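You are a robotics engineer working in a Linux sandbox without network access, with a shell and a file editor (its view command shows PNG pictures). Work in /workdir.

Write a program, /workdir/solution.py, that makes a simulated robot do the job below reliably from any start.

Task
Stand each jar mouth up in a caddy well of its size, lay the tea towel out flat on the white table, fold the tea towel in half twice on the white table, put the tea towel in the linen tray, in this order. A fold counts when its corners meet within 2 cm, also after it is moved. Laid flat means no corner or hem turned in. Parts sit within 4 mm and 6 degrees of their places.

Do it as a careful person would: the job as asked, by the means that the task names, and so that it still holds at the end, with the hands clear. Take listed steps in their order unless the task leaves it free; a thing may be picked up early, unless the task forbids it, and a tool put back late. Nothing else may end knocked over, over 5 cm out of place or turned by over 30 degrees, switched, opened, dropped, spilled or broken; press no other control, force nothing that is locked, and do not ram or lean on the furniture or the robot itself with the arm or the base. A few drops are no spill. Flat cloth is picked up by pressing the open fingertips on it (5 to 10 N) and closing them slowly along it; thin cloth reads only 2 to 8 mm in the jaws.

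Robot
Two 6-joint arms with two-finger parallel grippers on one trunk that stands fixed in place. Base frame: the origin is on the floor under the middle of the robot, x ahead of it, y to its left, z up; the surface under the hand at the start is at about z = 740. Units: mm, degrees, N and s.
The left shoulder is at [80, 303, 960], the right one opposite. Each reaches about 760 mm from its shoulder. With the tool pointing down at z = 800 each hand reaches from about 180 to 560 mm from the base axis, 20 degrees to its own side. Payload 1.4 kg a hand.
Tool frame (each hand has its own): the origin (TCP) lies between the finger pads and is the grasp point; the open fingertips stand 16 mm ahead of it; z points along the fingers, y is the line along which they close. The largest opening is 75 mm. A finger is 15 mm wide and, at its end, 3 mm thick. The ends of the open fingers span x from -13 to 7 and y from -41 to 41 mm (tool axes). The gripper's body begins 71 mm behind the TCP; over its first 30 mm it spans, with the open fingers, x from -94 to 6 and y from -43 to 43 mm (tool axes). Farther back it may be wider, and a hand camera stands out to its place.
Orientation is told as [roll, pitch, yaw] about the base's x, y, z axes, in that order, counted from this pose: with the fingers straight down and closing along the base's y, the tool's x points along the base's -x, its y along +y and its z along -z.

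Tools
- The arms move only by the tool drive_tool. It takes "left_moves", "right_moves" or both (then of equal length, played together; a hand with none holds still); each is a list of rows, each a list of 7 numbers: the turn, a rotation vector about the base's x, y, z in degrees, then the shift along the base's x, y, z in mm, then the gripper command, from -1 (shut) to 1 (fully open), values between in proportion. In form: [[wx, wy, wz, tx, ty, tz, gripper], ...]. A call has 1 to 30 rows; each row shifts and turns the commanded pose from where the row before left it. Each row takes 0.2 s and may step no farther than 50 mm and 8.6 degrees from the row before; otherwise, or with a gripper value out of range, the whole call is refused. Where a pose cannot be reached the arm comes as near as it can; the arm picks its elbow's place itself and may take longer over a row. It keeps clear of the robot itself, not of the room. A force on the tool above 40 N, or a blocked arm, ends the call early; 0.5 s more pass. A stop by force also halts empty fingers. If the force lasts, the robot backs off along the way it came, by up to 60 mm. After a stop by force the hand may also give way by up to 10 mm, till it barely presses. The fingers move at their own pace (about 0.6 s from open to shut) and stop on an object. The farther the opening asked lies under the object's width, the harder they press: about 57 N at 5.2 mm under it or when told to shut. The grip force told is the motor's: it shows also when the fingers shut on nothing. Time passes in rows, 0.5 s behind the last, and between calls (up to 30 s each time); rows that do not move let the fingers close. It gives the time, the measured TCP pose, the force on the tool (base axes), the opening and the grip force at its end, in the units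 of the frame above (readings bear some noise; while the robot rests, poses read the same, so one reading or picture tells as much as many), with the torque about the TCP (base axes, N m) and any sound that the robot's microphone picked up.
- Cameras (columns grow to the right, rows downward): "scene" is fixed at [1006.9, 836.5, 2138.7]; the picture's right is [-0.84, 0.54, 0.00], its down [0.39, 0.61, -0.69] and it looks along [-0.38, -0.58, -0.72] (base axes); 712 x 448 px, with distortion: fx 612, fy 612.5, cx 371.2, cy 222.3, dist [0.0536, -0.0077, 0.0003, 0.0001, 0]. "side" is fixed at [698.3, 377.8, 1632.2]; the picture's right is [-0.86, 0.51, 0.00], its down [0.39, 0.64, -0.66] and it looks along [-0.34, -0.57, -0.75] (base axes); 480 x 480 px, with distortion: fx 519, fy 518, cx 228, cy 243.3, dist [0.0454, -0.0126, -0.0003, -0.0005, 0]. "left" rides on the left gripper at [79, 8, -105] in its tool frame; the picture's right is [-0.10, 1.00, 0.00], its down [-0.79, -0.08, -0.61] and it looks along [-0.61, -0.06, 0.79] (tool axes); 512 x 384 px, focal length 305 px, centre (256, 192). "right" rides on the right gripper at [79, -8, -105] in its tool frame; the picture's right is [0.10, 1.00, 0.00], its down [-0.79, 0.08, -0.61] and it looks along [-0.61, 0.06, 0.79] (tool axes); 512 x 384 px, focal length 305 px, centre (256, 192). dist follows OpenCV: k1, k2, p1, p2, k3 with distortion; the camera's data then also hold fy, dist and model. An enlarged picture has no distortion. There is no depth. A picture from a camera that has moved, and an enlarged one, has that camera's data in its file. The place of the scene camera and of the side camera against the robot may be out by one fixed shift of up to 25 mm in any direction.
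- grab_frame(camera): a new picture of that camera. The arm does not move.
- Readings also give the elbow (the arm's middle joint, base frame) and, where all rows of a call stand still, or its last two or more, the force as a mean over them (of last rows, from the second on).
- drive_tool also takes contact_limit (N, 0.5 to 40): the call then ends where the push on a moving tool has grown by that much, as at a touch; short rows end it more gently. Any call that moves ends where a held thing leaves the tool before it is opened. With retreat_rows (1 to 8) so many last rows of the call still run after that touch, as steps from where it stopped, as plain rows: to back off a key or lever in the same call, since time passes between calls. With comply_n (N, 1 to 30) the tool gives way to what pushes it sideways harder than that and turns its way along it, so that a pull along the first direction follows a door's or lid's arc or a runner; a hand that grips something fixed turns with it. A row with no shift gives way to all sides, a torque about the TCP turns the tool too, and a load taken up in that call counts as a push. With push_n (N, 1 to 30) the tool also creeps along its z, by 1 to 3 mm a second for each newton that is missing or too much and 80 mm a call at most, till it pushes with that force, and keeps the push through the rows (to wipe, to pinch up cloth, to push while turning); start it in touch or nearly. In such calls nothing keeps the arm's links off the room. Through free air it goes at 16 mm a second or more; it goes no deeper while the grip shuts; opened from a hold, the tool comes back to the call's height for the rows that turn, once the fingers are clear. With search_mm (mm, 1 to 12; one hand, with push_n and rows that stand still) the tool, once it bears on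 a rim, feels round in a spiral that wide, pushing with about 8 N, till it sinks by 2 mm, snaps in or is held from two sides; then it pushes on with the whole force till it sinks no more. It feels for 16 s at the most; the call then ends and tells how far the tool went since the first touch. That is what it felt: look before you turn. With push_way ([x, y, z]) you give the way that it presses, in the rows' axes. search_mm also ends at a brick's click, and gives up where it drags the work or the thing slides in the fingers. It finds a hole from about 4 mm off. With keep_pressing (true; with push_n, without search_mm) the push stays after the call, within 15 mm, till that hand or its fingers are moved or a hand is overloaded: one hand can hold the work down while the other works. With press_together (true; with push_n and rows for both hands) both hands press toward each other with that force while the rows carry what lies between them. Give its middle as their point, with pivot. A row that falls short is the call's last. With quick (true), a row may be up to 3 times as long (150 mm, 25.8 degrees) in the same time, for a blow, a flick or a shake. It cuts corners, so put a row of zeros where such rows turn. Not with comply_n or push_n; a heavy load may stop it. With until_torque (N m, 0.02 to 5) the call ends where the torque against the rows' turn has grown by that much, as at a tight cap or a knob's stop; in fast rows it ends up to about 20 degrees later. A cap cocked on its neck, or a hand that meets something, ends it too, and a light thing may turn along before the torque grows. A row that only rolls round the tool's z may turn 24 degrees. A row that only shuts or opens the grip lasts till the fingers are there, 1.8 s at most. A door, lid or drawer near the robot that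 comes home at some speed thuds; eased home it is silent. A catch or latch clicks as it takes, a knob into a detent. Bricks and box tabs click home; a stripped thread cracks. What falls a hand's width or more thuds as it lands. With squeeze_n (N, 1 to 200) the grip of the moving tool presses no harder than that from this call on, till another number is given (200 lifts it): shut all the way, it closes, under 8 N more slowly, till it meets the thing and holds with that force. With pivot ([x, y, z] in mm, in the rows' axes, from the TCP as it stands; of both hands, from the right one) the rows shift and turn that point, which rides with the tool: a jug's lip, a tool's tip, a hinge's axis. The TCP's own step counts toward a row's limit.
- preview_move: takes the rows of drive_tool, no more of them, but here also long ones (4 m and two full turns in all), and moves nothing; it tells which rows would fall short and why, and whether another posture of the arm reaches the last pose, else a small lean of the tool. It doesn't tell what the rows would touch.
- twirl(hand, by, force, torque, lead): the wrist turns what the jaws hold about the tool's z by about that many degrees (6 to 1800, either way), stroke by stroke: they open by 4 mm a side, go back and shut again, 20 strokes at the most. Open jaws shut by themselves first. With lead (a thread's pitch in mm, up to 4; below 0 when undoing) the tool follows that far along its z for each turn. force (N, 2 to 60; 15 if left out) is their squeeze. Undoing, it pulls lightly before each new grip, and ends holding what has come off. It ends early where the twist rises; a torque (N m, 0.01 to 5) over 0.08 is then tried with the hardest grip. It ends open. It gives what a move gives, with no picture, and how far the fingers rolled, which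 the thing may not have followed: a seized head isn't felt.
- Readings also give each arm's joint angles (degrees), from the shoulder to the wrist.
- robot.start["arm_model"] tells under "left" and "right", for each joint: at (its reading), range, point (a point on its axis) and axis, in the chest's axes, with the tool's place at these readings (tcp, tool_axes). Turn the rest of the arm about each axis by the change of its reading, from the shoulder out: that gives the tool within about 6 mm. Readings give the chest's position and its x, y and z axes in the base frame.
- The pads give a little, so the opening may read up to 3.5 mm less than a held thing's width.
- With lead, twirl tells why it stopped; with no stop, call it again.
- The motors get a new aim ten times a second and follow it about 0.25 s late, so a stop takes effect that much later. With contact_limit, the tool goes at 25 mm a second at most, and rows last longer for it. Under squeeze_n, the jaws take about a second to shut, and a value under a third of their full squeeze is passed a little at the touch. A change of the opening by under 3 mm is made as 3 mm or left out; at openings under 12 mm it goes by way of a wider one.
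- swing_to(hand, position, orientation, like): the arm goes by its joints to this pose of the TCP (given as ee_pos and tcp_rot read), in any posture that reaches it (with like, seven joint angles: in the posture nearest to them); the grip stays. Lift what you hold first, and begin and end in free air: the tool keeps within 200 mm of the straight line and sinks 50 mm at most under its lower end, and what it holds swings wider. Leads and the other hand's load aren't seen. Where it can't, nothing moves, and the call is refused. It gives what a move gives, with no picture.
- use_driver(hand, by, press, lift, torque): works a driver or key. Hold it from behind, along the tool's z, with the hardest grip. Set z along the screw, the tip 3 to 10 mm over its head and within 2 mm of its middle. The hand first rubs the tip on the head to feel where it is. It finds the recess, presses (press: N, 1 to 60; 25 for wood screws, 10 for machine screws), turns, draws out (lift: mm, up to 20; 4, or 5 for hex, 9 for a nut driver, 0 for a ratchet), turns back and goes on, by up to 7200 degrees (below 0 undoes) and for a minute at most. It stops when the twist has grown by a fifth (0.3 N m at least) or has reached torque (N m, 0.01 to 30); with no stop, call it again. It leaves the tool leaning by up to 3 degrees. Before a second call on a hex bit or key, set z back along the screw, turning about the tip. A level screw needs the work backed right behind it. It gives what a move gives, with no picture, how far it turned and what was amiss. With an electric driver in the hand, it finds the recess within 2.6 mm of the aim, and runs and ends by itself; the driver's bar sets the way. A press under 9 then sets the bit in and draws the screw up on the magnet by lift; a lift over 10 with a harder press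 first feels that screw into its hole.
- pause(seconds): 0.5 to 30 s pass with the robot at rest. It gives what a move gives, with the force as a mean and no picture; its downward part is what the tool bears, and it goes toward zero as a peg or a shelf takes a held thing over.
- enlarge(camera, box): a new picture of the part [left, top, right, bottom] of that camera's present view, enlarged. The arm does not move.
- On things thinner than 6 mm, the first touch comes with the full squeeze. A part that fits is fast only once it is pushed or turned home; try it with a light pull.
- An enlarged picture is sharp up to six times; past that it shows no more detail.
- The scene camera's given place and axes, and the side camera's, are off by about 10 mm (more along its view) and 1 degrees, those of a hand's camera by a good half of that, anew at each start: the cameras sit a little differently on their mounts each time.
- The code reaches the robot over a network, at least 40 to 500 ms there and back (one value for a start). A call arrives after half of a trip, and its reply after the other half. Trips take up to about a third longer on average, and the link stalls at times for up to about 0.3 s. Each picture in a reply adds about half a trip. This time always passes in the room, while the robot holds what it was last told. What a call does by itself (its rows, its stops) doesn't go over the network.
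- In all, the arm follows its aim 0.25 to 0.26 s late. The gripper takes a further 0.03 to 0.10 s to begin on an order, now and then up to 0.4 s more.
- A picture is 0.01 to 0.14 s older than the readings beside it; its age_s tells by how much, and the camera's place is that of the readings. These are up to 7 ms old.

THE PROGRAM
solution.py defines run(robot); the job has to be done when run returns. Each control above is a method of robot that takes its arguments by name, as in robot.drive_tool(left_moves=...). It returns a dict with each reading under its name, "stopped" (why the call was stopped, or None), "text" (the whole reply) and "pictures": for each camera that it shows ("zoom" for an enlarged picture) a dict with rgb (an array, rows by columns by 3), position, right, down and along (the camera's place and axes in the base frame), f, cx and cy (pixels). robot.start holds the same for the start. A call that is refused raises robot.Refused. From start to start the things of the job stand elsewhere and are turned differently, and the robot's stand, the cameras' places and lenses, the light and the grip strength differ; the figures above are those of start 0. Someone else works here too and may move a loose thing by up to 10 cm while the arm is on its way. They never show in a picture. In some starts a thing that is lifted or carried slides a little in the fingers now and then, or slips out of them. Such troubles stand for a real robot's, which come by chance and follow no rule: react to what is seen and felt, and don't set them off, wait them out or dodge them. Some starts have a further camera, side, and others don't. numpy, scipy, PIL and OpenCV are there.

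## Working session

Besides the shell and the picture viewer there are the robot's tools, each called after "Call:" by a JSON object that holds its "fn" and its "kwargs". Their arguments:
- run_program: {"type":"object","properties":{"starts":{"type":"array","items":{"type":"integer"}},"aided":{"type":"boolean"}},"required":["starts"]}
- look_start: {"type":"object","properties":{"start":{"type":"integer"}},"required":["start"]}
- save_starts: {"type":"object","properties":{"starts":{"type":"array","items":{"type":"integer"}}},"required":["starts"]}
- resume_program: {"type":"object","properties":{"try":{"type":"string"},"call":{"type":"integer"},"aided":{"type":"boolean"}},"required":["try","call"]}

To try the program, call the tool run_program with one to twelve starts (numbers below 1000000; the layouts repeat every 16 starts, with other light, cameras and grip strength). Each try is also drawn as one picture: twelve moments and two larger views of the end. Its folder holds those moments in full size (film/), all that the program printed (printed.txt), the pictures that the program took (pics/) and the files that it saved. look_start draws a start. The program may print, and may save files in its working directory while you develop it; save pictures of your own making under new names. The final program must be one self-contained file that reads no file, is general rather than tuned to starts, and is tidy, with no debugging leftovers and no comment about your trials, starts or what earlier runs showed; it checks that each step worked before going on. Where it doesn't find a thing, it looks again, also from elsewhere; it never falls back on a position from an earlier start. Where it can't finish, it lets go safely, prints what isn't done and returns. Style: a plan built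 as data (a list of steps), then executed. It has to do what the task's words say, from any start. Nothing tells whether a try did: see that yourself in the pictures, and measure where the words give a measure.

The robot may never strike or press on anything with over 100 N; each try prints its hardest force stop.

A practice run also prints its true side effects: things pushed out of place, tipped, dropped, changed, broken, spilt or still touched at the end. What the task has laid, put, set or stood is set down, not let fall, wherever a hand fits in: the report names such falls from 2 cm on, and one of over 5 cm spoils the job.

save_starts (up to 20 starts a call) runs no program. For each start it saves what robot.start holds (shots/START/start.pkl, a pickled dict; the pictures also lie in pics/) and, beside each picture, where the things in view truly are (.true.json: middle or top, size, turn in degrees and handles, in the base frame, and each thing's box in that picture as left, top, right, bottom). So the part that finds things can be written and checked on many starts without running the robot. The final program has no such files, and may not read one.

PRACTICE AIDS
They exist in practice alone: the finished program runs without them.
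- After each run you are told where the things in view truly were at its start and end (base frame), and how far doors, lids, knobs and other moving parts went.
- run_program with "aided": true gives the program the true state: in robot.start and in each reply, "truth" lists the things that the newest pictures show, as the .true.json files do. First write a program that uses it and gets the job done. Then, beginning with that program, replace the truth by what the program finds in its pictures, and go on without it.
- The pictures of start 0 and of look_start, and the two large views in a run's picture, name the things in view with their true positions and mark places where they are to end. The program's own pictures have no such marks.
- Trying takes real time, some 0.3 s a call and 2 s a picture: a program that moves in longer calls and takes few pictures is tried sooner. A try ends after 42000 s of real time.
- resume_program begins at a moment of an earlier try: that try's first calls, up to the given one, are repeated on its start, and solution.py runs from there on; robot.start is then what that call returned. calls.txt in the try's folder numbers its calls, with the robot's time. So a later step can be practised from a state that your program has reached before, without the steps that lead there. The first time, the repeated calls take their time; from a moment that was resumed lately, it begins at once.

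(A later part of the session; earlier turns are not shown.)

```bash
cd /workdir; cat src/40_find.py src/45_room.py src/50_station.py src/55_survey.py
```

```text
# ---------------------------------------------------------------------------- finding rigid things

def find_round_holes(view):
    """Middles and radii of dark, wooden, round spots at the height of the caddy's top."""
    picture = blur(view.rgb, 0.8)
    red, warmth = picture[..., 0].copy(), (picture[..., 0] - picture[..., 2]) / (picture[..., 0] + 10)
    ring, holes = heading(np.arange(0, 2 * np.pi, 0.4)), []
    for level in range(40, 235, 10):
        contours, _ = cv2.findContours((red < level).astype(np.uint8), cv2.RETR_LIST, cv2.CHAIN_APPROX_NONE)
        for contour in contours:
            if not 24 <= len(contour) <= 900:
                continue
            outline = view.on_plane(contour[:, 0], CADDY_TOP)[:, :2]
            if not 30 < np.ptp(outline, axis=0).max() < 100:
                continue
            middle, (short, long), angle = cv2.fitEllipse(outline.astype(np.float32))
            if not (30 < short < 85 and long < 1.4 * short):
                continue
            roughness = norm((outline - middle) @ turn_about(2, angle * DEG)[:2, :2] / [short, long]).std() * 2
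            middle, radius = at_height(middle, CADDY_TOP), (short + long) / 4
            inner, outer = (view.project(middle + k * radius * ring) for k in (0.6, 1.22))
            if (roughness < 0.06 and np.median(sample(red, inner, 255)) < level
                    and np.median(sample(warmth, outer, 0)) > 0.2):
                holes.append((roughness, middle, radius))
    kept = []
    for _, middle, radius in sorted(holes, key=lambda hole: hole[0]):
        if all(norm(middle - other) > 25 for other, _ in kept):
            kept.append((middle, radius))
    return kept[:8]


def find_caddy(view):
    """The caddy's place as the view shows it, with the wells it was told by; or None."""
    holes, best = find_round_holes(view), None
    for first, last in itertools.permutations(range(len(holes)), 2):
        for i, j in ((0, 3), (0, 2), (1, 3)):
            step = (holes[last][0] - holes[first][0]) / (WELL_PLACES[j] - WELL_PLACES[i])
            scale, origin = norm(step), holes[first][0] - WELL_PLACES[i] * step
            wells, score = {}, -abs(np.log(scale))
            for well, (x, size) in enumerate(zip(WELL_PLACES, WELL_RADII)):
                for middle, radius in holes:
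                    misfit = norm(middle - origin - x * step) / 6 + abs(radius / scale - size) / 5
                    if misfit < 1.3:
                        wells[well], score = middle, score + 2 - misfit
            if 0.75 < scale < 1.33 and len(wells) >= 3 and (best is None or score > best[0]):
                best = (score, [origin[0], origin[1], bearing(step)], wells)
    return best and best[1:]


def align_to_wells(view, caddy, wells):
    """Shifts a view's pose till the caddy's wells lie where they were seen."""
    pixels = view.project(np.array(list(wells.values())))
    points = caddy.to_room(np.array([[WELL_PLACES[well], 0, CADDY_TOP] for well in wells]))
    solve_pose(view, points.repeat(2, 0), pixels.repeat(2, 0), np.tile(np.eye(2), (len(wells), 1)), 100)


class Grid:
    """A level square of cells, onto which pictures are mapped as if seen from above."""

    def __init__(self, middle, half, cell):
        self.cell, self.origin = cell, np.asarray(middle, float)[:2] - half
        steps = np.arange(0, 2 * half + cell / 2, cell)
        self.points = self.origin + np.stack(np.meshgrid(steps, steps), axis=-1)

    def map(self, view, image, z, outside=0.0):
        return sample(image, view.project(at_height(self.points, z)), outside)

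    def shown(self, view, z):
        """Which cells a view shows at height z."""
        return (self.map(view, view.unhidden(), z) > 0.9) & (view.depth(at_height(self.points, z)) > 50)

    def merge(self, views, z, feature):
        """The mean of a feature of the mapped pictures; steep views count most."""
        total = weight = 0.0
        for view in views:
            scale = self.cell * view.focal / max(view.position[2] - z, 200)
            colours = self.map(view, blur(view.rgb, max(0.6, 0.25 * scale)), z)
            steepness = unit(view.position - at_height(self.points, z))[..., 2]
            share = np.float32(cv2.erode(np.uint8(self.shown(view, z)), disc(2)) * steepness)
            total, weight = total + share * feature(colours), weight + share
        return total / (weight + 0.2)

    def to_room(self, cells):
        return self.origin + self.cell * np.asarray(cells, float)

    def to_cells(self, points):
        return (np.asarray(points)[..., :2] - self.origin) / self.cell


def best_rectangle(grid, evidence, half, allowed):
    """The score and place of the oblong whose sides have most `evidence(outward normal)`."""
    middle, size = (len(allowed) - 1) / 2, allowed.shape
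    reach, best = np.round(half / grid.cell).astype(int), (-np.inf, None)
    for degrees in np.arange(0, 180, grid.cell / half[0] / DEG):
        warp = cv2.getRotationMatrix2D((middle, middle), degrees, 1)
        axes, score = turn_about(2, degrees * DEG)[:2, :2], 0
        for axis, way in itertools.product((0, 1), (1, -1)):
            side = cv2.blur(cv2.warpAffine(evidence(np.float32(way * axes[:, axis])), warp, size),
                            tuple(np.roll([1, 2 * reach[1 - axis] - 3], axis).tolist()))
            score = score + np.sqrt(np.maximum(np.roll(side, -way * reach[axis], 1 - axis), 0)) / 4
        _, peak, _, cell = cv2.minMaxLoc(score * cv2.warpAffine(np.float32(allowed), warp, size))
        if peak > best[0]:
            best = (peak, [*grid.to_room(middle + axes @ (np.array(cell) - middle)), degrees * DEG])
    return best


def edge_directions(shade):
    slopes = np.array(np.gradient(blur(shade, 0.8))[::-1])
    return slopes / (np.hypot(*slopes) + 0.04)


def find_moved_caddy(views, caddy):
    """The score and place of the best match of the caddy's edges near where it was."""
    grid, best = Grid(caddy.middle, 300, 3), (-np.inf, None)
    slopes = grid.merge(views, CADDY_TOP, lambda colours: edge_directions(np.log(colours + 20) @ [2, 0, -1.2]))
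    for turn in np.arange(-45, 46, 1.5) * DEG:
        points, normals, _ = Landmark.caddy(caddy.place + [0, 0, turn]).edges
        pattern = np.zeros((111, 111, 2), np.float32)
        columns, rows = np.rint(grid.to_cells(points)).astype(int).T - 45
        pattern[rows, columns] = -normals[:, :2] / len(points)
        _, peak, _, cell = cv2.minMaxLoc(cv2.matchTemplate(np.float32(np.dstack(slopes)), pattern, cv2.TM_CCORR))
        best = max(best, (peak, [*grid.to_room(np.add(cell, 55)), caddy.place[2] + turn]))
    return best


def find_table(views, caddy):
    """The white table is the bright oblong that the caddy stands on or at."""
    grid = Grid(caddy.middle, 1150, 8)
    slopes = grid.merge(views, TABLE_Z, lambda colours: edge_directions(np.log(colours[..., 1:].mean(axis=2) + 20)))
    near_caddy = norm(grid.points - caddy.middle[:2]) < norm(TABLE_HALF) + 80
    return best_rectangle(grid, lambda normal: -np.tensordot(normal, slopes, 1), TABLE_HALF, near_caddy)


def find_tray(views, table, caddy):
    """The tray's walls show as a dark, colourless frame."""
    def dark_line(colours):
        shade = np.log(colours + 20)
        tint = shade[..., 2] - shade[..., 0]
        coloured = cv2.dilate(np.uint8(abs(tint - cv2.blur(tint, (41, 41))) > 0.2), disc(3))
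        depth = cv2.morphologyEx(shade[..., 1], cv2.MORPH_BLACKHAT, disc(7))
        return np.clip(depth / 0.4 - 0.15, 0, 1) * (1 - coloured)

    grid = Grid(table.middle, 600, 4)
    lines = grid.merge(views, (TRAY_TOP + TRAY_FLOOR) / 2, dark_line)
    lines *= (table.outside(grid.points) < -4) & (caddy.outside(grid.points) > 25)
    return best_rectangle(grid, lambda normal: lines, TRAY_HALF - 2, table.outside(grid.points) < -30)


# ---------------------------------------------------------------------------------------- the room

SAFE_RADIUS, SAFE_HEIGHT = 490.0, TABLE_Z + 105


class Room:
    """What is known to stand around the robot."""

    def __init__(self):
        self.table = self.tray = self.caddy = self.jars = None
        self.towel = np.zeros((0, 2))

    def move_caddy(self, place):
        self.caddy.place[:] = place
        for jar in self.jars:
            if jar.well is not None:
                jar.foot = well_foot(self.caddy, jar.well)

    def from_towel(self, points):
        """Level distance from points to the towel, as it was last seen."""
        return norm(points[..., None, :2] - self.towel).min(axis=-1, initial=1e3)

    def before_wall(self, points):
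        """How far points lie short of the wall, which runs along the table's far edge."""
        away = self.table.axes[:, 1] * np.sign(self.table.axes[:, 1] @ self.table.middle)
        return TABLE_HALF[1] - (points - self.table.middle) @ away

    def free_space(self, points, ignore=()):
        """Distance from points to the nearest thing, the table's top aside."""
        height = points[..., 2]
        beside = abs(points[..., :2] - TRUNK_MIDDLE) - TRUNK_HALF
        gaps = [outside_prism(outside_prism(beside[..., 0], beside[..., 1]),
                              np.maximum(height - TRUNK_TOP, TRUNK_BOTTOM - height)),
                norm(points[..., :2] - MAST_PLACE) - MAST_RADIUS - 30]
        if self.table:
            gaps.append(self.before_wall(points))
        for box in (self.caddy, self.tray):
            if box and box not in ignore:
                gaps.append(outside_prism(box.outside(points), height - box.top))
        if self.jars is None:
            gaps.append(height - SAFE_HEIGHT)
        for jar in self.jars or ():
            if jar not in ignore:
                gaps.append(jar.distance(points))
        return np.min(gaps, axis=0)

    def clearance(self, arm, joints, opening=FULL_OPENING, ignore=(), lift=0.0):
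        """Distance from an arm to the nearest thing.

        The fingertips may touch the table, and count as higher by `lift` against all else.
        """
        centres, radii = arm.balls(joints, opening)
        over_table = centres[..., 2] - TABLE_Z + np.where(radii < 6, 25, 0)
        gaps = np.minimum(self.free_space(centres + np.outer(radii < 9, lift * UP), ignore), over_table)
        if not self.table:
            gaps = np.minimum(gaps, SAFE_RADIUS - norm((centres - arm.base)[..., :2]))
        return np.minimum((gaps - radii).min(axis=-1), arm.own_gap(centres, radii))


def gap_between(arm, joints, other, other_joints, openings=(FULL_OPENING, FULL_OPENING)):
    """Distance between the two arms."""
    (mine, my_radii), (theirs, their_radii) = arm.balls(joints, openings[0]), other.balls(other_joints, openings[1])
    squares = ((mine ** 2).sum(-1)[..., :, None] + (theirs ** 2).sum(-1)[..., None, :]
               - 2 * mine @ np.swapaxes(theirs, -1, -2))
    return (np.sqrt(np.maximum(squares, 0)) - my_radii[:, None] - their_radii).min(axis=(-1, -2))


# -------------------------------------------------------------------------- getting about, looking

FOLDED = np.array([0, -35, 115, 75, 0, 0]) * DEG


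class Station:
    """The robot at its table: safe travel, pictures and the calibration."""

    def __init__(self, robot):
        self.rig, self.room = Rig(robot), Room()
        self.arms = self.rig.arms
        hands = {arm.name: arm for arm in self.arms}
        self.cameras = {name: Camera(name, picture, hands.get(name))
                        for name, picture in robot.start["pictures"].items()}
        self.fixed = [camera for camera in self.cameras.values() if not camera.arm]
        self.calibration = Calibration(self.arms, self.cameras.values())
        self.random = np.random.default_rng(0)

    def clearance(self, arm, joints, opening=FULL_OPENING, ignore=()):
        """Distance from an arm to the room and to the other arm as it stands."""
        other = self.rig.other(arm)
        return np.minimum(self.room.clearance(arm, joints, opening, ignore),
                          gap_between(arm, joints, other, other.joints, (opening, other.width)) - 5)

    def route(self, arm, goal, ignore=()):
        """A joint path to the goal that keeps clear, by way of raised postures if need be."""
        start, opening = arm.joints, max(arm.opening, arm.width)
        ends = self.clearance(arm, np.array([start, goal]), opening, ignore)

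        def detours(q):
            position, tool = arm.forward(q)
            poses = [position + 50 * UP, position + 110 * UP, position - 70 * tool[:, 2] + 40 * UP]
            postures = [q] + [arm.inverse(p, tool) for p in poses]
            postures += [q - np.array([0, lift, 0, 0, 0, 0]) * DEG for lift in (15, 30)]
            postures.append(np.concatenate([q[:1], FOLDED[1:]]))
            return [p for p in postures if p is q or arm.slack(p) > 0]

        def length(vias):
            return abs(np.diff([start, *vias, goal], axis=0)).max(axis=1).sum()

        for vias in sorted(itertools.product(detours(start), detours(goal)), key=length):
            legs = zip((start, *vias), (*vias, goal))
            path = np.vstack([np.linspace(a, b, int(abs(b - a).max() / (2.5 * DEG)) + 2) for a, b in legs])
            way = np.concatenate([[0], np.cumsum(norm(np.diff(arm.forward(path)[0], axis=0)))])
            needed = np.minimum(22, np.minimum(ends[0] + 0.1 * way, ends[1] + 0.1 * (way[-1] - way)) - 3)
            if (self.clearance(arm, path, opening, ignore) > needed).all():
                return path
        raise Trouble(f"the {arm.name} arm has no clear way")

    def travel(self, arm, goal, ignore=(), speed=1.0, rest=1):
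        if abs(goal - arm.joints).max() > 1.5 * DEG:
            self.rig.follow({arm: self.route(arm, goal, ignore)}, speed, rest=rest)

    def park(self, *arms, showing=np.zeros((0, 3))):
        """Folds arms away, each where it hides least of some points from the fixed cameras."""
        for arm in arms or self.arms:
            postures = FOLDED + np.outer([55, 90, 125, 20], [arm.side * DEG, 0, 0, 0, 0, 0])
            centres, radii = arm.balls(postures, arm.width)
            cost = 0.03 * abs(postures - arm.joints).max(axis=1) + [0, 0.03, 0.06, 0.06]
            for camera in self.fixed if len(showing) else ():
                eye = camera.pose()[0]
                beside = norm(np.cross(centres[:, :, None] - eye, unit(showing - eye)))
                cost += (beside < radii[:, None] + 15).any(axis=1).mean(axis=1)
            self.travel(arm, postures[(cost + 9 * (self.clearance(arm, postures) < 25)).argmin()], rest=2)

    def let_go(self, *arms):
        """Opens hands and lifts those that are low off whatever is under them."""
        for arm in arms or self.arms:
            if arm.opening < FULL_OPENING:
                self.rig.set_jaws({arm: min(max(arm.width + 18, 45), FULL_OPENING)})
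            position, tool = arm.pose
            path = arm.inverse(np.linspace(position, at_height(position, SAFE_HEIGHT + 45), 12), tool)
            path = path[np.minimum.accumulate(arm.slack(path)) > min(arm.slack(arm.joints), 0) - 2 * DEG]
            if position[2] < SAFE_HEIGHT + 35:
                self.rig.follow({arm: path}, speed=0.4)
            arm.opening = FULL_OPENING

    def look(self, camera, around=None):
        """A new view; with points `around`, enlarged to what holds them, or None if they are out of sight."""
        if around is not None:
            pixels = camera.pixels(around, camera.pose())
            low, high = (np.clip(edge, 0, camera.size).astype(int) for edge in (pixels.min(0), pixels.max(0)))
            if (high - low).min() < 12:
                return None
            if (camera.size / (high - low)).min() > 1.3:
                reply = self.rig.call("enlarge", camera=camera.name, box=[*low.tolist(), *high.tolist()])
                return View(camera, reply["pictures"]["zoom"], self.arms)
        return View(camera, self.rig.call("grab_frame", camera=camera.name)["pictures"][camera.name], self.arms)

    def watch(self, around):
        """Views of some points from the fixed cameras."""
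        return [view for view in (self.look(camera, around) for camera in self.fixed) if view]

    def viewpoints(self, arm, points, weights=1.0, margin=15):
        """Clear postures that show much of some points, and how steeply they show each (0: not at all)."""
        camera = self.cameras[arm.name]
        joints = self.random.uniform([-1.1, -0.9, 0.7, 0, -0.6, -1.75], [1.1, 1.2, 2.6, 1.45, 0.6, 1.75], (12000, 6))
        joints[:, 0] += bearing(points.mean(axis=0) - arm.base)
        joints = joints[arm.slack(joints) > 0]
        eyes, axes = arm.camera(joints)
        seen = camera.clear_of_fingers(points, (eyes, axes), margin)
        best = np.argsort(-(seen * weights).sum(axis=1), kind="stable")[:500]
        best = best[self.clearance(arm, joints[best]) > 28]
        sight = unit(eyes[best, None] - points)
        steepness = seen[best] * sight[..., 2]
        for z in (TRUNK_BOTTOM, TRUNK_TOP):
            crossing = points + sight * (z - points[:, 2:]) / np.maximum(sight[..., 2:], 1e-3)
            steepness *= (abs(crossing[..., :2] - TRUNK_MIDDLE) > TRUNK_HALF).any(axis=-1) | (eyes[best, 2:] < z)
        return joints[best], steepness

    def overlook(self, arms, points, enlarged=False):
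        """Views, one for each arm listed, that together show as much of some points as can be."""
        views, times_seen = [], np.zeros(len(points))
        for arm in arms:
            weights = 1 / (1 + 3 * times_seen) ** 2
            joints, steepness = self.viewpoints(arm, points, weights)
            if not steepness.any():
                continue
            gain = np.sqrt(steepness) @ weights * (1 - 0.03 * abs(joints - arm.joints).max(axis=1))
            self.travel(arm, joints[gain.argmax()], rest=2)
            times_seen += steepness[gain.argmax()]
            views.append(self.look(self.cameras[arm.name], surroundings(points, 30) if enlarged else None))
        return [view for view in views if view]


def surroundings(points, margin, rise=0.0):
    """The corners of boxes around points, for choosing what to enlarge."""
    steps = np.array(list(itertools.product((-margin, margin), (-margin, margin), (0, rise))))
    return (np.reshape(points, (-1, 1, 3)) + steps).reshape(-1, 3)


# ------------------------------------------------------------------------- getting to know the room

def sight_caddy(station, view):
    """Registers the caddy in a view whose pose may still be far out; tells whether it was seen."""
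    room, calibration = station.room, station.calibration
    found = view and find_caddy(view)
    if found:
        room.caddy = room.caddy or calibration.add_landmark(Landmark.caddy(found[0]))
        align_to_wells(view, room.caddy, found[1])
    if not (found and calibration.register(view, [room.caddy], reach_mm=7)):
        return False
    calibration.solve()
    return True


def search_caddy(station):
    """Sweeps the hands' cameras over the table till one shows the caddy."""
    for pitch, swivel, arm in itertools.product((75, 55), (0, -35, 35, -70, 70), station.arms):
        posture = np.array([swivel * arm.side, -35, 118, pitch, 0, 0]) * DEG
        if station.clearance(arm, posture) > 25:
            station.travel(arm, posture)
            if sight_caddy(station, station.look(station.cameras[arm.name])):
                return arm
    raise Trouble("the caddy is not in sight")


def calibrate_arm(station, arm, wanted=4):
    """Shows the caddy to a hand's camera from the postures that tell most about the arm."""
    camera, calibration, views, seen, failed = station.cameras[arm.name], station.calibration, [], 0, []

    def worth(joints):
        return (calibration.worth(camera, joints, caddy) - 0.4 * abs(joints - arm.joints).max()
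                - sum(4 * np.exp(-norm(arm.camera(joints)[0] - eye) / 100) for eye in failed))

    for _ in range(3 * wanted):
        caddy = station.room.caddy
        wells = caddy.to_room(np.array([[x, y, CADDY_TOP] for x in range(-135, 136, 45) for y in (-25, 25)]))
        postures, steepness = station.viewpoints(arm, wells, margin=15 if seen else 35)
        lowest = steepness.min(axis=1)
        if not lowest.any():
            continue
        station.travel(arm, max(postures[lowest > min(0.45, 0.75 * lowest.max())][:60], key=worth), rest=2)
        views.append(station.look(camera))
        view = views[-1]
        if view.scale(caddy.middle) < 0.62:
            view = station.look(camera, surroundings(caddy.corners, 25 if seen > 1 else 70))
        if not sight_caddy(station, view):
            failed.append(views[-1].position)
        elif (seen := seen + 1) == wanted:
            break
    if seen < 2:
        raise Trouble(f"the {arm.name} camera did not make out the caddy")
    return views


def calibrate_on_caddy(station):
    """Calibrates all cameras and both arms; fixed cameras that miss the caddy are given up."""
    first, views = search_caddy(station), []
    for arm in (first, station.rig.other(first)):
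        station.park(station.rig.other(arm))
        views += calibrate_arm(station, arm)
        around = at_height(arm.base, TABLE_Z) + square_steps(600, 100)
        views += station.overlook([arm] * 2, around[(around[:, 0] > 0) & (norm(around - arm.base) < 700)])
    corners = station.room.caddy.corners
    station.park(showing=corners)
    for camera in list(station.fixed):
        sight_caddy(station, station.look(camera, surroundings(corners, 130)))
        if not sight_caddy(station, station.look(camera, surroundings(corners, 30))):
            station.fixed.remove(camera)
    return views + [station.look(camera) for camera in station.fixed]


def table_points(table, step=90):
    points = table.to_room(at_height(square_steps(TABLE_HALF[0], step), TABLE_Z))
    return points[table.outside(points) < 0]


def calibrate_on_table(station, views):
    """Finds the table and refines the calibration on its edges and on the fingertips."""
    room, calibration = station.room, station.calibration
    clarity, place = find_table([view.refresh() for view in views], room.caddy)
    if clarity < 0.35:
        raise Trouble("the white table is not in sight")
    room.table = calibration.add_landmark(Landmark.table(place))
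    views = views + station.overlook(station.arms * 2, table_points(room.table))
    for arm in station.arms:
        camera = station.cameras[arm.name]
        tips = find_fingertips(camera, [view for view in views if view.camera is camera])
        if tips is not None:
            calibration.fingertips[camera] = tips
    earlier = len(calibration.sightings)
    for reach in (22, 8):
        del calibration.sightings[earlier:]
        for view in views:
            calibration.register(view.refresh(), [room.table, room.caddy], reach)
        calibration.solve()
    if calibration.misses.std() > 1.6:
        raise Trouble("the pictures do not agree with each other")
    return [view.refresh() for view in views]


def locate_tray(station, views):
    room = station.room
    clarity, place = find_tray(views, room.table, room.caddy)
    if clarity < 0.3:
        raise Trouble("the linen tray is not in sight")
    room.tray = Landmark.tray(place)


def locate_jars(station, views):
    """Finds the jars that stand on the table; those in wells stay as they are known."""
    room, found = station.room, []
    for kind in JAR_KINDS:
        for foot in jar_candidates(views, room.table, kind):
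            found.append((*fit_jar([view for view in views if view.shows(foot + 50 * UP)], kind, foot, 5, 1.0), kind))
    room.jars = [jar for jar in room.jars or () if jar.well is not None]
    for foot, contrast, kind in sorted(found, key=lambda candidate: -candidate[1]):
        jar = Jar(kind, foot)
        wells = sum(fits(jar, well) for well in range(len(WELL_PLACES)))
        if (contrast > 0.055 and room.free_space(foot) > kind.radius - 5
                and sum(other.kind is kind for other in room.jars) < wells):
            room.jars.append(jar)


def locate_caddy(station, arms, views=()):
    """Finds the caddy again near where it was, with the fixed cameras and those of some arms."""
    caddy = station.room.caddy
    around = surroundings(caddy.corners, 90)
    views = [*views, *station.watch(around), *station.overlook(arms, around)]
    clarity, place = find_moved_caddy(views, caddy)
    if clarity > 0.18:
        station.room.move_caddy(place)


def look_for_jars(station):
    """Looks for the loose jars around where they were, then all over the table."""
    room = station.room
    near = np.array([jar.foot + step for jar in room.jars if jar.well is None for step in square_steps(100, 100)])
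    views = []
    for points in [near] * bool(len(near)) + [table_points(room.table)] * 2:
        views += station.overlook(station.arms * 2, points)
        locate_jars(station, views)
        if len(room.jars) == len(WELL_PLACES):
            return


def survey(station):
    views = calibrate_on_table(station, calibrate_on_caddy(station))
    locate_tray(station, views)
    locate_jars(station, views)
    if len(station.room.jars) < len(WELL_PLACES):
        look_for_jars(station)
```

```bash
cd /workdir; cat src/60_jar_plan.py src/62_jar_move.py; cat dev/harness.py build.py
```

```text
# ------------------------------------------------------------------------------- planning the jars

GRIP_LEANS, GRIP_YAWS = np.arange(-35, 71, 5) * DEG, np.arange(-104, 105, 8) * DEG
JAR_HOVER, WELL_FLOOR = 65.0, TABLE_Z + 10


@dataclass
class Transfer:
    """How a jar gets to a well or, with no well, to a better place on the table."""
    jar: Jar
    well: int
    goal: np.ndarray
    arm: Arm
    lean: float
    pick_yaw: float
    place_yaw: float
    merit: float


def jar_opening(kind, spare):
    return min(2 * (kind.radius + spare), FULL_OPENING)


def jar_grip(arm, kind, foot, yaw, lean):
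    """Joint angles that hold an upright jar by the top of its body, clear of the caddy's top."""
    tip_height = max(kind.shoulder - 26, CADDY_TOP - WELL_FLOOR + 7)
    height = tip_height + FINGERTIP[2] * np.cos(lean) + 3 * abs(np.sin(lean))
    return arm.inverse(foot + height[..., None] * UP, attitude(yaw, lean))


def well_foot(caddy, well):
    return caddy.to_room(np.array([WELL_PLACES[well], 0, WELL_FLOOR]))


def fits(jar, well):
    return 0 < WELL_RADII[well] - jar.kind.radius < 4


class JarPlanner:
    """Chooses the order, wells, arms and grips that keep farthest from everything else."""

    def __init__(self, station):
        self.arms, self.room = station.arms, station.room
        self.grips, self.gaps = cache(self.grips), cache(self.gaps)

    def grips(self, arm, kind, foot):
        """For every lean and yaw at a place: the yaws, the arm's balls and its fixed margin."""
        yaws = bearing(np.array(foot) - arm.base) + GRIP_YAWS
        low, high = (jar_grip(arm, kind, foot + rise * UP, yaws, GRIP_LEANS[:, None]) for rise in (0, JAR_HOVER))
        opening, in_well = jar_opening(kind, 10), self.room.caddy.outside(foot) < 0
        margin = np.minimum(self.room.clearance(arm, low, opening, self.room.jars, lift=28 * in_well),
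                            self.room.clearance(arm, high, opening, self.room.jars))
        slack = np.minimum(arm.slack(low), arm.slack(high)) / DEG
        return yaws, arm.balls(low, opening), np.minimum(margin - 5, np.where(slack > 0, 8 + 3 * slack, -50))

    def gaps(self, arm, kind, foot, other_kind, other_foot):
        centres, radii = self.grips(arm, kind, foot)[1]
        return (Jar(other_kind, np.array(other_foot)).distance(centres) - radii).min(axis=-1)

    def merits(self, arm, kind, foot, others):
        margin = np.min([self.grips(arm, kind, foot)[2]]
                        + [self.gaps(arm, kind, foot, *other) for other in others], axis=0)
        return np.minimum(margin, 12 + margin / 5).clip(max=17) - 2 * GRIP_YAWS ** 2

    def transfer(self, feet, jar, well=None, goal=None):
        goal = goal or tuple(well_foot(self.room.caddy, well))
        others, options = [(other.kind, foot) for other, foot in feet.items() if other is not jar], []
        for arm in self.arms:
            pick, place = (self.merits(arm, jar.kind, foot, others) for foot in (feet[jar], goal))
            merit = np.minimum(pick.max(axis=1), place.max(axis=1)) - 4 * abs(GRIP_LEANS - 20 * DEG)
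            lean = merit.argmax()
            options.append(Transfer(jar, well, np.array(goal), arm, GRIP_LEANS[lean],
                                    self.grips(arm, jar.kind, feet[jar])[0][pick[lean].argmax()],
                                    self.grips(arm, jar.kind, goal)[0][place[lean].argmax()], merit[lean]))
        return max(options, key=lambda option: option.merit)

    def best_order(self, feet, jars, wells):
        """The best series of transfers and its cost, which is high where a margin is thin."""
        best = (np.inf if jars else 0.0, [])
        for jar, well in itertools.product(jars, wells):
            if fits(jar, well):
                first = self.transfer(feet, jar, well)
                cost, rest = self.best_order({**feet, jar: tuple(first.goal)}, [j for j in jars if j is not jar],
                                             [w for w in wells if w != well])
                cost += np.exp(-max(first.merit, -8) / 4) * (1 + 0.01 * len(jars))
                best = min(best, (cost, [first] + rest), key=lambda option: option[0])
        return best

    def way_round(self, feet, jar, wells):
        """A transfer to the free spot of the table from which a jar best gets to a well."""
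        spots = at_height(self.room.table.middle, TABLE_Z) + square_steps(480, 80)
        spots = spots[(self.room.table.outside(spots) < -70) & (self.room.free_space(spots, [jar]) > 65)
                      & (self.room.from_towel(spots) > 50) & (norm(spots - self.room.caddy.middle) < 450)]

        def merit(first):
            moved = {**feet, jar: tuple(first.goal)}
            return min(first.merit, max(self.transfer(moved, jar, well).merit for well in wells if fits(jar, well)))

        return max((self.transfer(feet, jar, goal=tuple(spot)) for spot in spots), key=merit, default=None)

    def next_transfer(self):
        jars = self.room.jars
        feet = {jar: tuple(jar.foot) for jar in jars}
        wells = [well for well in range(len(WELL_PLACES)) if all(jar.well != well for jar in jars)]
        order = self.best_order(feet, [jar for jar in jars if jar.well is None], wells)[1]
        if not order:
            raise Trouble("the jars do not match the free wells")
        worst = min(order, key=lambda transfer: transfer.merit)
        if worst.merit < 3:
            detour = self.way_round(feet, worst.jar, wells)
            if detour and detour.merit > max(worst.merit, -3) and norm(detour.goal - worst.jar.foot) > 30:
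                return detour
        if order[0].merit < -3:
            raise Trouble(f"no grip on a {order[0].jar.kind.name} jar keeps clear")
        return order[0]


# --------------------------------------------------------------------------------- moving the jars

CARRY_Z = CADDY_TOP + 14
ENTRY_TILT = 13 * DEG


def straight(arm, start, goal):
    """A joint path along which the tool goes straight from one posture to another."""
    (here, axes), (there, goal_axes) = arm.forward(start), arm.forward(goal)
    shares = np.linspace(0, 1, int(norm(there - here) / 10) + 3)[:, None]
    return arm.inverse(here + shares * (there - here), from_rotvec(shares * to_rotvec(goal_axes @ axes.T)) @ axes)


class JarMove:
    """Takes one jar from the table to its well."""

    def __init__(self, station, transfer):
        self.station, self.rig, self.room = station, station.rig, station.room
        self.plan, self.arm, self.jar, self.kind = transfer, transfer.arm, transfer.jar, transfer.jar.kind
        self.camera = station.cameras[self.arm.name]
        self.foot_in_tool = self.axes_in_tool = None

    @property
    def foot(self):
        position, tool = self.arm.pose
        return position + tool @ self.foot_in_tool

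    @property
    def is_held(self):
        return abs(self.arm.width - 2 * self.kind.radius + 1.5) < 4

    @property
    def mouth(self):
        return at_height(well_foot(self.room.caddy, self.plan.well), CADDY_TOP)

    def holding(self, foot, yaw, tilt=np.zeros(3)):
        """Joint angles that bring the held jar's foot to a place, its top leaning along `tilt`."""
        tool = attitude(yaw, self.plan.lean)
        tool = from_rotvec(np.cross(tool @ self.axes_in_tool[:, 2], unit(UP + tilt))) @ tool
        return self.arm.inverse(foot - tool @ self.foot_in_tool, tool)

    def gaps(self, joints):
        """Distance from the arm and the held jar to all but the caddy and the tray."""
        position, tool = self.arm.forward(joints)
        beads = self.foot_in_tool + np.outer([0.1, 0.5, 0.8], self.kind.height * self.axes_in_tool[:, 2])
        beads = position[..., None, :] + beads @ np.swapaxes(tool, -1, -2)
        low = (self.jar, self.room.caddy, self.room.tray)
        return np.minimum(self.station.clearance(self.arm, joints, self.arm.width, low),
                          self.room.free_space(beads, low).min(axis=-1) - self.kind.radius)

    def move(self, goal, speed=0.3, within=None, rest=1):
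        self.rig.follow({self.arm: straight(self.arm, self.arm.joints, goal)}, speed, rest=rest)
        if within:
            self.rig.settle({self.arm: goal}, within, FINGERTIP if self.foot_in_tool is None else self.foot_in_tool)

    def sight_jar(self, foot, axes, spreads):
        lowest = CADDY_TOP * (self.room.caddy.outside(foot) < 0)
        foot, axes, clarity = measure_jar(self.station.look(self.camera), self.kind, foot, axes, spreads, lowest)
        if clarity < 0.27:
            raise Trouble(f"a {self.kind.name} jar is not where it should be")
        return foot, axes

    def sight_in_hand(self, foot, axes, shift, turn):
        if not self.is_held:
            raise Trouble(f"the fingers do not hold the {self.kind.name} jar")
        foot, axes = self.sight_jar(foot, axes, [shift, 1, shift, 0.3 * DEG, turn, 0])
        position, tool = self.arm.pose
        return (foot - position) @ tool, tool.T @ axes

    def pick(self):
        arm, foot, axes = self.arm, self.jar.foot, turn_about(2, self.plan.pick_yaw)

        def grip(rise):
            return jar_grip(arm, self.kind, foot + rise * UP, self.plan.pick_yaw, self.plan.lean)

        self.station.park(self.rig.other(arm))
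        arm.opening = jar_opening(self.kind, 10)
        self.station.travel(arm, grip(JAR_HOVER), rest=2)
        foot, _ = self.sight_jar(foot, axes, [5, 5, 2.5, 0, 0, 0])
        self.move(grip(48), within=3)
        self.move(grip(0), within=2.5)
        foot, _ = self.sight_jar(foot, axes, [3, 3, 2, 0, 0, 0])
        self.rig.settle({arm: grip(0)}, 2)
        self.rig.set_jaws({arm: 2 * self.kind.radius - 14})
        foot += axes[:, 1] * ((arm.pose[0] - foot) @ axes[:, 1]) / 2
        self.foot_in_tool, self.axes_in_tool = self.sight_in_hand(foot, axes, 1.5, 0.3 * DEG)

    def check_grip(self):
        """Notes it if the jar has slid in the fingers; tells whether it has."""
        foot, axes = self.sight_in_hand(self.foot, self.arm.pose[1] @ self.axes_in_tool, 3, 4 * DEG)
        slid = norm(foot - self.foot_in_tool) > 2.5
        if slid:
            self.foot_in_tool, self.axes_in_tool = foot, axes
        return slid

    def carry(self, goal, yaw):
        """Takes the jar to above a place, round the other jars and over them only if it must."""
        arm, random = self.arm, self.station.random
        present_yaw = arm.joints[0] + wrap(bearing(np.cross(arm.pose[1][:, 1], UP)) - arm.joints[0])
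        direct = np.linspace([*self.foot[:2], present_yaw], [*goal[:2], yaw], 4)
        ways = [direct + np.pad(random.normal(0, spread, (2, 3)) * [1, 1, 0.004], ((1, 1), (0, 0)))
                for spread in np.linspace(0, 130, 150)]
        for z, way in itertools.product((CARRY_Z, CARRY_Z + 45, CARRY_Z + 85), ways):
            way = resample(way, np.arange(4), np.linspace(0, 3, 46))
            feet = at_height(way, z)
            path = self.holding(feet, way[:, 2])
            gaps = self.gaps(path)
            needed = np.minimum(gaps[0] + 0.1 * norm(feet - feet[0]), gaps[-1] + 0.1 * norm(feet - feet[-1]))
            if (arm.slack(path) > -2 * DEG).all() and (gaps > np.minimum(needed - 2, 14)).all():
                self.move(path[0], within=4)
                self.rig.follow({arm: path}, speed=0.45, rest=2)
                return
        raise Trouble(f"there is no clear way for the {self.kind.name} jar")

    def lookout(self):
        """The place near its well at which the held jar lets the camera see most of the caddy."""
        feet = at_height(self.mouth, CARRY_Z) + square_steps(100, 20)
        joints = self.holding(feet, np.full(len(feet), self.plan.place_yaw))
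        eyes, axes = self.arm.camera(joints)
        points, normals, _ = self.room.caddy.edges
        shown = self.camera.clear_of_fingers(points, (eyes, axes)) & ~behind_jar(eyes, points, self.kind, feet)
        for jar in self.room.jars:
            shown &= ~behind_jar(eyes, points, jar.kind, jar.foot) | (jar is self.jar)
        evidence = np.linalg.eigvalsh(np.einsum("fp,pi,pj->fij", shown, normals[:, :2], normals[:, :2]))[:, 0]
        usable = (self.gaps(joints) > 15) & (self.arm.slack(joints) > 0)
        return feet[(np.minimum(evidence, 16) * usable - 0.05 * norm(feet - self.mouth)).argmax()]

    def find_well(self):
        """Where the mouth of the well lies for this arm; follows the caddy if it has moved."""
        room = self.room
        for _ in range(3):
            self.carry(self.lookout(), self.plan.place_yaw)
            self.check_grip()
            view, mouth = self.station.look(self.camera), self.mouth
            jars = [Jar(self.kind, self.foot) if jar is self.jar else jar for jar in room.jars]
            change, clarity = measure_caddy(view, room.caddy, jars, mouth, [7, 7, 2, 0.25 * DEG, 0.25 * DEG, 2 * DEG])
            if clarity > 0.42:
                middle = mouth + change[:3] + turn_about(2, change[5]) @ (room.caddy.middle - mouth)
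                room.move_caddy([*middle[:2], room.caddy.place[2] + change[5]])
                return mouth + change[:3]
            locate_caddy(self.station, [self.rig.other(self.arm)], [view])
            self.station.park(self.rig.other(self.arm))
        raise Trouble("the well is not in sight")

    def twist_to(self, start, goal, tilts, turns):
        """Slides the jar while twisting it to and fro, which undoes the friction at the well's rim."""
        shares = np.linspace(0, 1, 8 * turns + 1)[1:]
        yaws = self.plan.place_yaw + 5 * DEG * np.sin(2 * np.pi * turns * shares)
        feet, tilts = (first + np.outer(shares, last - first) for first, last in ((start, goal), tilts))
        self.rig.follow({self.arm: self.holding(feet, yaws, tilts)}, speed=0.45)

    def enter(self, mouth):
        """Dips the low edge of the tilted jar into the well, slides it to the wall and rights it."""
        ways, yaw = heading(self.plan.place_yaw + np.arange(8) * np.pi / 4), self.plan.place_yaw
        joints = np.array([self.holding(mouth + step * ways - 6 * UP, np.full(8, yaw), ENTRY_TILT * ways)
                           for step in (-7, 3)])
        merit = np.minimum(self.gaps(joints), 12 + 4 * self.arm.slack(joints) / DEG).min(axis=0).clip(max=12)
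        way = ways[(merit + 3 * abs(ways @ heading(yaw + np.pi / 2)) + self.station.random.random(8)).argmax()]
        tilt, upright = ENTRY_TILT * way, np.zeros(3)
        self.move(self.holding(mouth - 5.5 * way + 13 * UP, yaw, tilt), 0.5, within=2.5)
        dipped, at_wall, sunk = (mouth + step * way - depth * UP for step, depth in ((-3, 6), (7, 9), (3, 15)))
        self.move(self.holding(dipped, yaw, tilt), speed=0.15)
        self.twist_to(dipped, at_wall, (tilt, tilt), 1)
        if self.foot[2] > mouth[2] - 6:
            self.twist_to(at_wall, at_wall + 6 * way - 2 * UP, (tilt, tilt), 1)
        self.twist_to(at_wall, sunk, (tilt, upright), 2)
        if -9.5 < self.foot[2] - mouth[2] < -3.5:
            self.twist_to(sunk + 5 * np.cross(way, UP), sunk - 9 * way - 5 * np.cross(way, UP), (upright, upright), 2)
        self.check_grip()
        return self.foot[2] < mouth[2] - 9.5

    def seat(self, mouth):
        """Lowers the jar to the floor of the well that it has entered; tells whether it got there."""
        floor = mouth[2] - CADDY_TOP + WELL_FLOOR
        for depth in (3, 8):
            self.twist_to(self.foot, at_height((self.foot + mouth) / 2, floor - depth), np.zeros((2, 3)), 1)
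            if self.foot[2] < floor + 4:
                return True
        return False

    def release(self):
        """Lets go of the jar, lifts the hand and returns where the jar is seen to stand upright."""
        arm, foot = self.arm, self.foot
        self.rig.follow({arm: [arm.joints]})
        self.foot_in_tool = None
        self.rig.set_jaws({arm: jar_opening(self.kind, 9)})
        position, tool = arm.pose
        self.move(arm.inverse(position + JAR_HOVER * UP, tool), rest=2)
        return self.sight_jar(foot, np.eye(3), [3, 3, 3, 0, 0, 0])[0]

    def set_down(self, foot, yaw):
        self.carry(foot, yaw)
        self.move(self.holding(at_height(foot, TABLE_Z + 6), yaw), within=3)
        self.move(self.holding(at_height(foot, TABLE_Z - 5), yaw), speed=0.15, rest=2)
        self.jar.foot = at_height(self.foot, TABLE_Z)
        self.release()

    def insert(self):
        for _ in range(5):
            mouth = self.find_well()
            self.carry(mouth, self.plan.place_yaw)
            if self.enter(mouth) and self.seat(mouth):
                self.jar.foot = well_foot(self.room.caddy, self.plan.well)
                if abs(self.release()[2] - mouth[2] + CADDY_TOP - WELL_FLOOR) > 10:
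                    raise Trouble(f"the {self.kind.name} jar does not stand on its well's floor")
                self.jar.well = self.plan.well
                return
            self.twist_to(self.foot, at_height(self.foot, CARRY_Z), np.zeros((2, 3)), 1)
        raise Trouble(f"the {self.kind.name} jar does not go into its well")

    def run(self):
        self.pick()
        try:
            if self.plan.well is None:
                self.set_down(self.plan.goal, self.plan.place_yaw)
            else:
                self.insert()
        except Trouble:
            if self.foot_in_tool is not None and self.is_held:
                self.set_down(self.jar.foot, self.plan.pick_yaw)
            elif self.foot_in_tool is not None:
                self.jar.foot = at_height(self.foot, TABLE_Z)
            raise


def stand_jars(station):
    """Puts the jars into their wells one by one, and looks for them anew after any trouble."""
    room, troubles = station.room, []
    for _ in range(16):
        if sum(jar.well is not None for jar in room.jars) == len(WELL_PLACES):
            return
        try:
            JarMove(station, JarPlanner(station).next_transfer()).run()
        except Trouble as trouble:
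            troubles.append(trouble)
            if len(troubles) == 7:
                break
            station.let_go()
            look_for_jars(station)
    raise Trouble(f"not all jars are in their wells: {troubles[-1] if troubles else 'they are out of reach'}")


import sys,os,time,pickle,traceback,resource
np.set_printoptions(precision=2,suppress=True,linewidth=200)
class Spy:
    def __init__(s,robot):
        s.robot=robot; s.start=robot.start; s.Refused=robot.Refused; s.t0=time.time(); s.n=0; s.time=0; s.truth=robot.start.get('truth'); s.known={t['name']:t for t in s.truth or []}
        s.f=open('log.pk','wb'); s.note('start',{},robot.start)
    def note(s,name,k,r):
        r=dict(r); r['pictures']={c:dict(p,rgb=cv2.imencode('.png',p['rgb'],[cv2.IMWRITE_PNG_COMPRESSION,1])[1]) for c,p in r.get('pictures',{}).items()}
        pickle.dump((name,k,r),s.f); s.f.flush()
    def __getattr__(s,name):
        def call(**k):
            r=getattr(s.robot,name)(**k); s.n+=1; s.time=r.get('time',s.time); s.truth=r.get('truth') or s.truth; s.last=r; s.known.update({t['name']:t for t in s.truth or []})
            s.note(name,k,r); return r
        return call
    def thing(s,n): return [t for t in s.truth or [] if n in t['name']]
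def say(*a):
    print('[%d %.0fs r%.0f c%.0f]'%(SPY.n,SPY.time,time.time()-SPY.t0,time.process_time()),*a,flush=True)
def startno(): return int(os.getcwd().split('start')[-1].split('_')[0])
def trace(name,show=lambda r,*a,**k:r,owner=None):
    f=getattr(owner,name) if owner else globals()[name]
    def g(*a,**k):
        try: r=f(*a,**k)
        except Trouble as e: say(name,'TROUBLE',e); raise
        t=show(r,*a,**k)
        if t is not ...: say(name,t)
        return r
    if owner: setattr(owner,name,g)
    else: globals()[name]=g
real_run=globals().get('run')
def run(robot):
    global SPY
    SPY=Spy(robot); sys.stdout=open('out.txt','w')
    try: experiment(SPY)
    except Exception: print(traceback.format_exc())
    say('END maxrss',resource.getrusage(resource.RUSAGE_SELF).ru_maxrss//1024)
def dump(obj,name):
    import types
    m=types.ModuleType('sol'); sys.modules['sol']=m
    for k,v in list(globals().items()):
        if isinstance(v,type) and v.__module__ in('<run_path>','__main__','sol'): v.__module__='sol'; setattr(m,k,v)
    pickle.dump(obj,open(name,'wb'))
def save(st,name):
    r=st.rig.robot; st.rig.robot=None; dump((st,SPY.known),name+'.pk'); st.rig.robot=r; say('SAVED',name,'after call',SPY.n)
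import glob,sys
s=''.join(open(f).read() for f in sorted(glob.glob('/workdir/src/*.py'))).rstrip()+'\n'
open('/workdir/dev/sol.py','w').write(s)
if len(sys.argv)>1:
    s+='\n\n'+open('/workdir/dev/harness.py').read()+'\n'+open('/workdir/dev/'+sys.argv[1]).read()
open('/workdir/solution.py','w').write(s)
compile(s,'solution.py','exec'); print(len(s.split('\n')),'lines')
```

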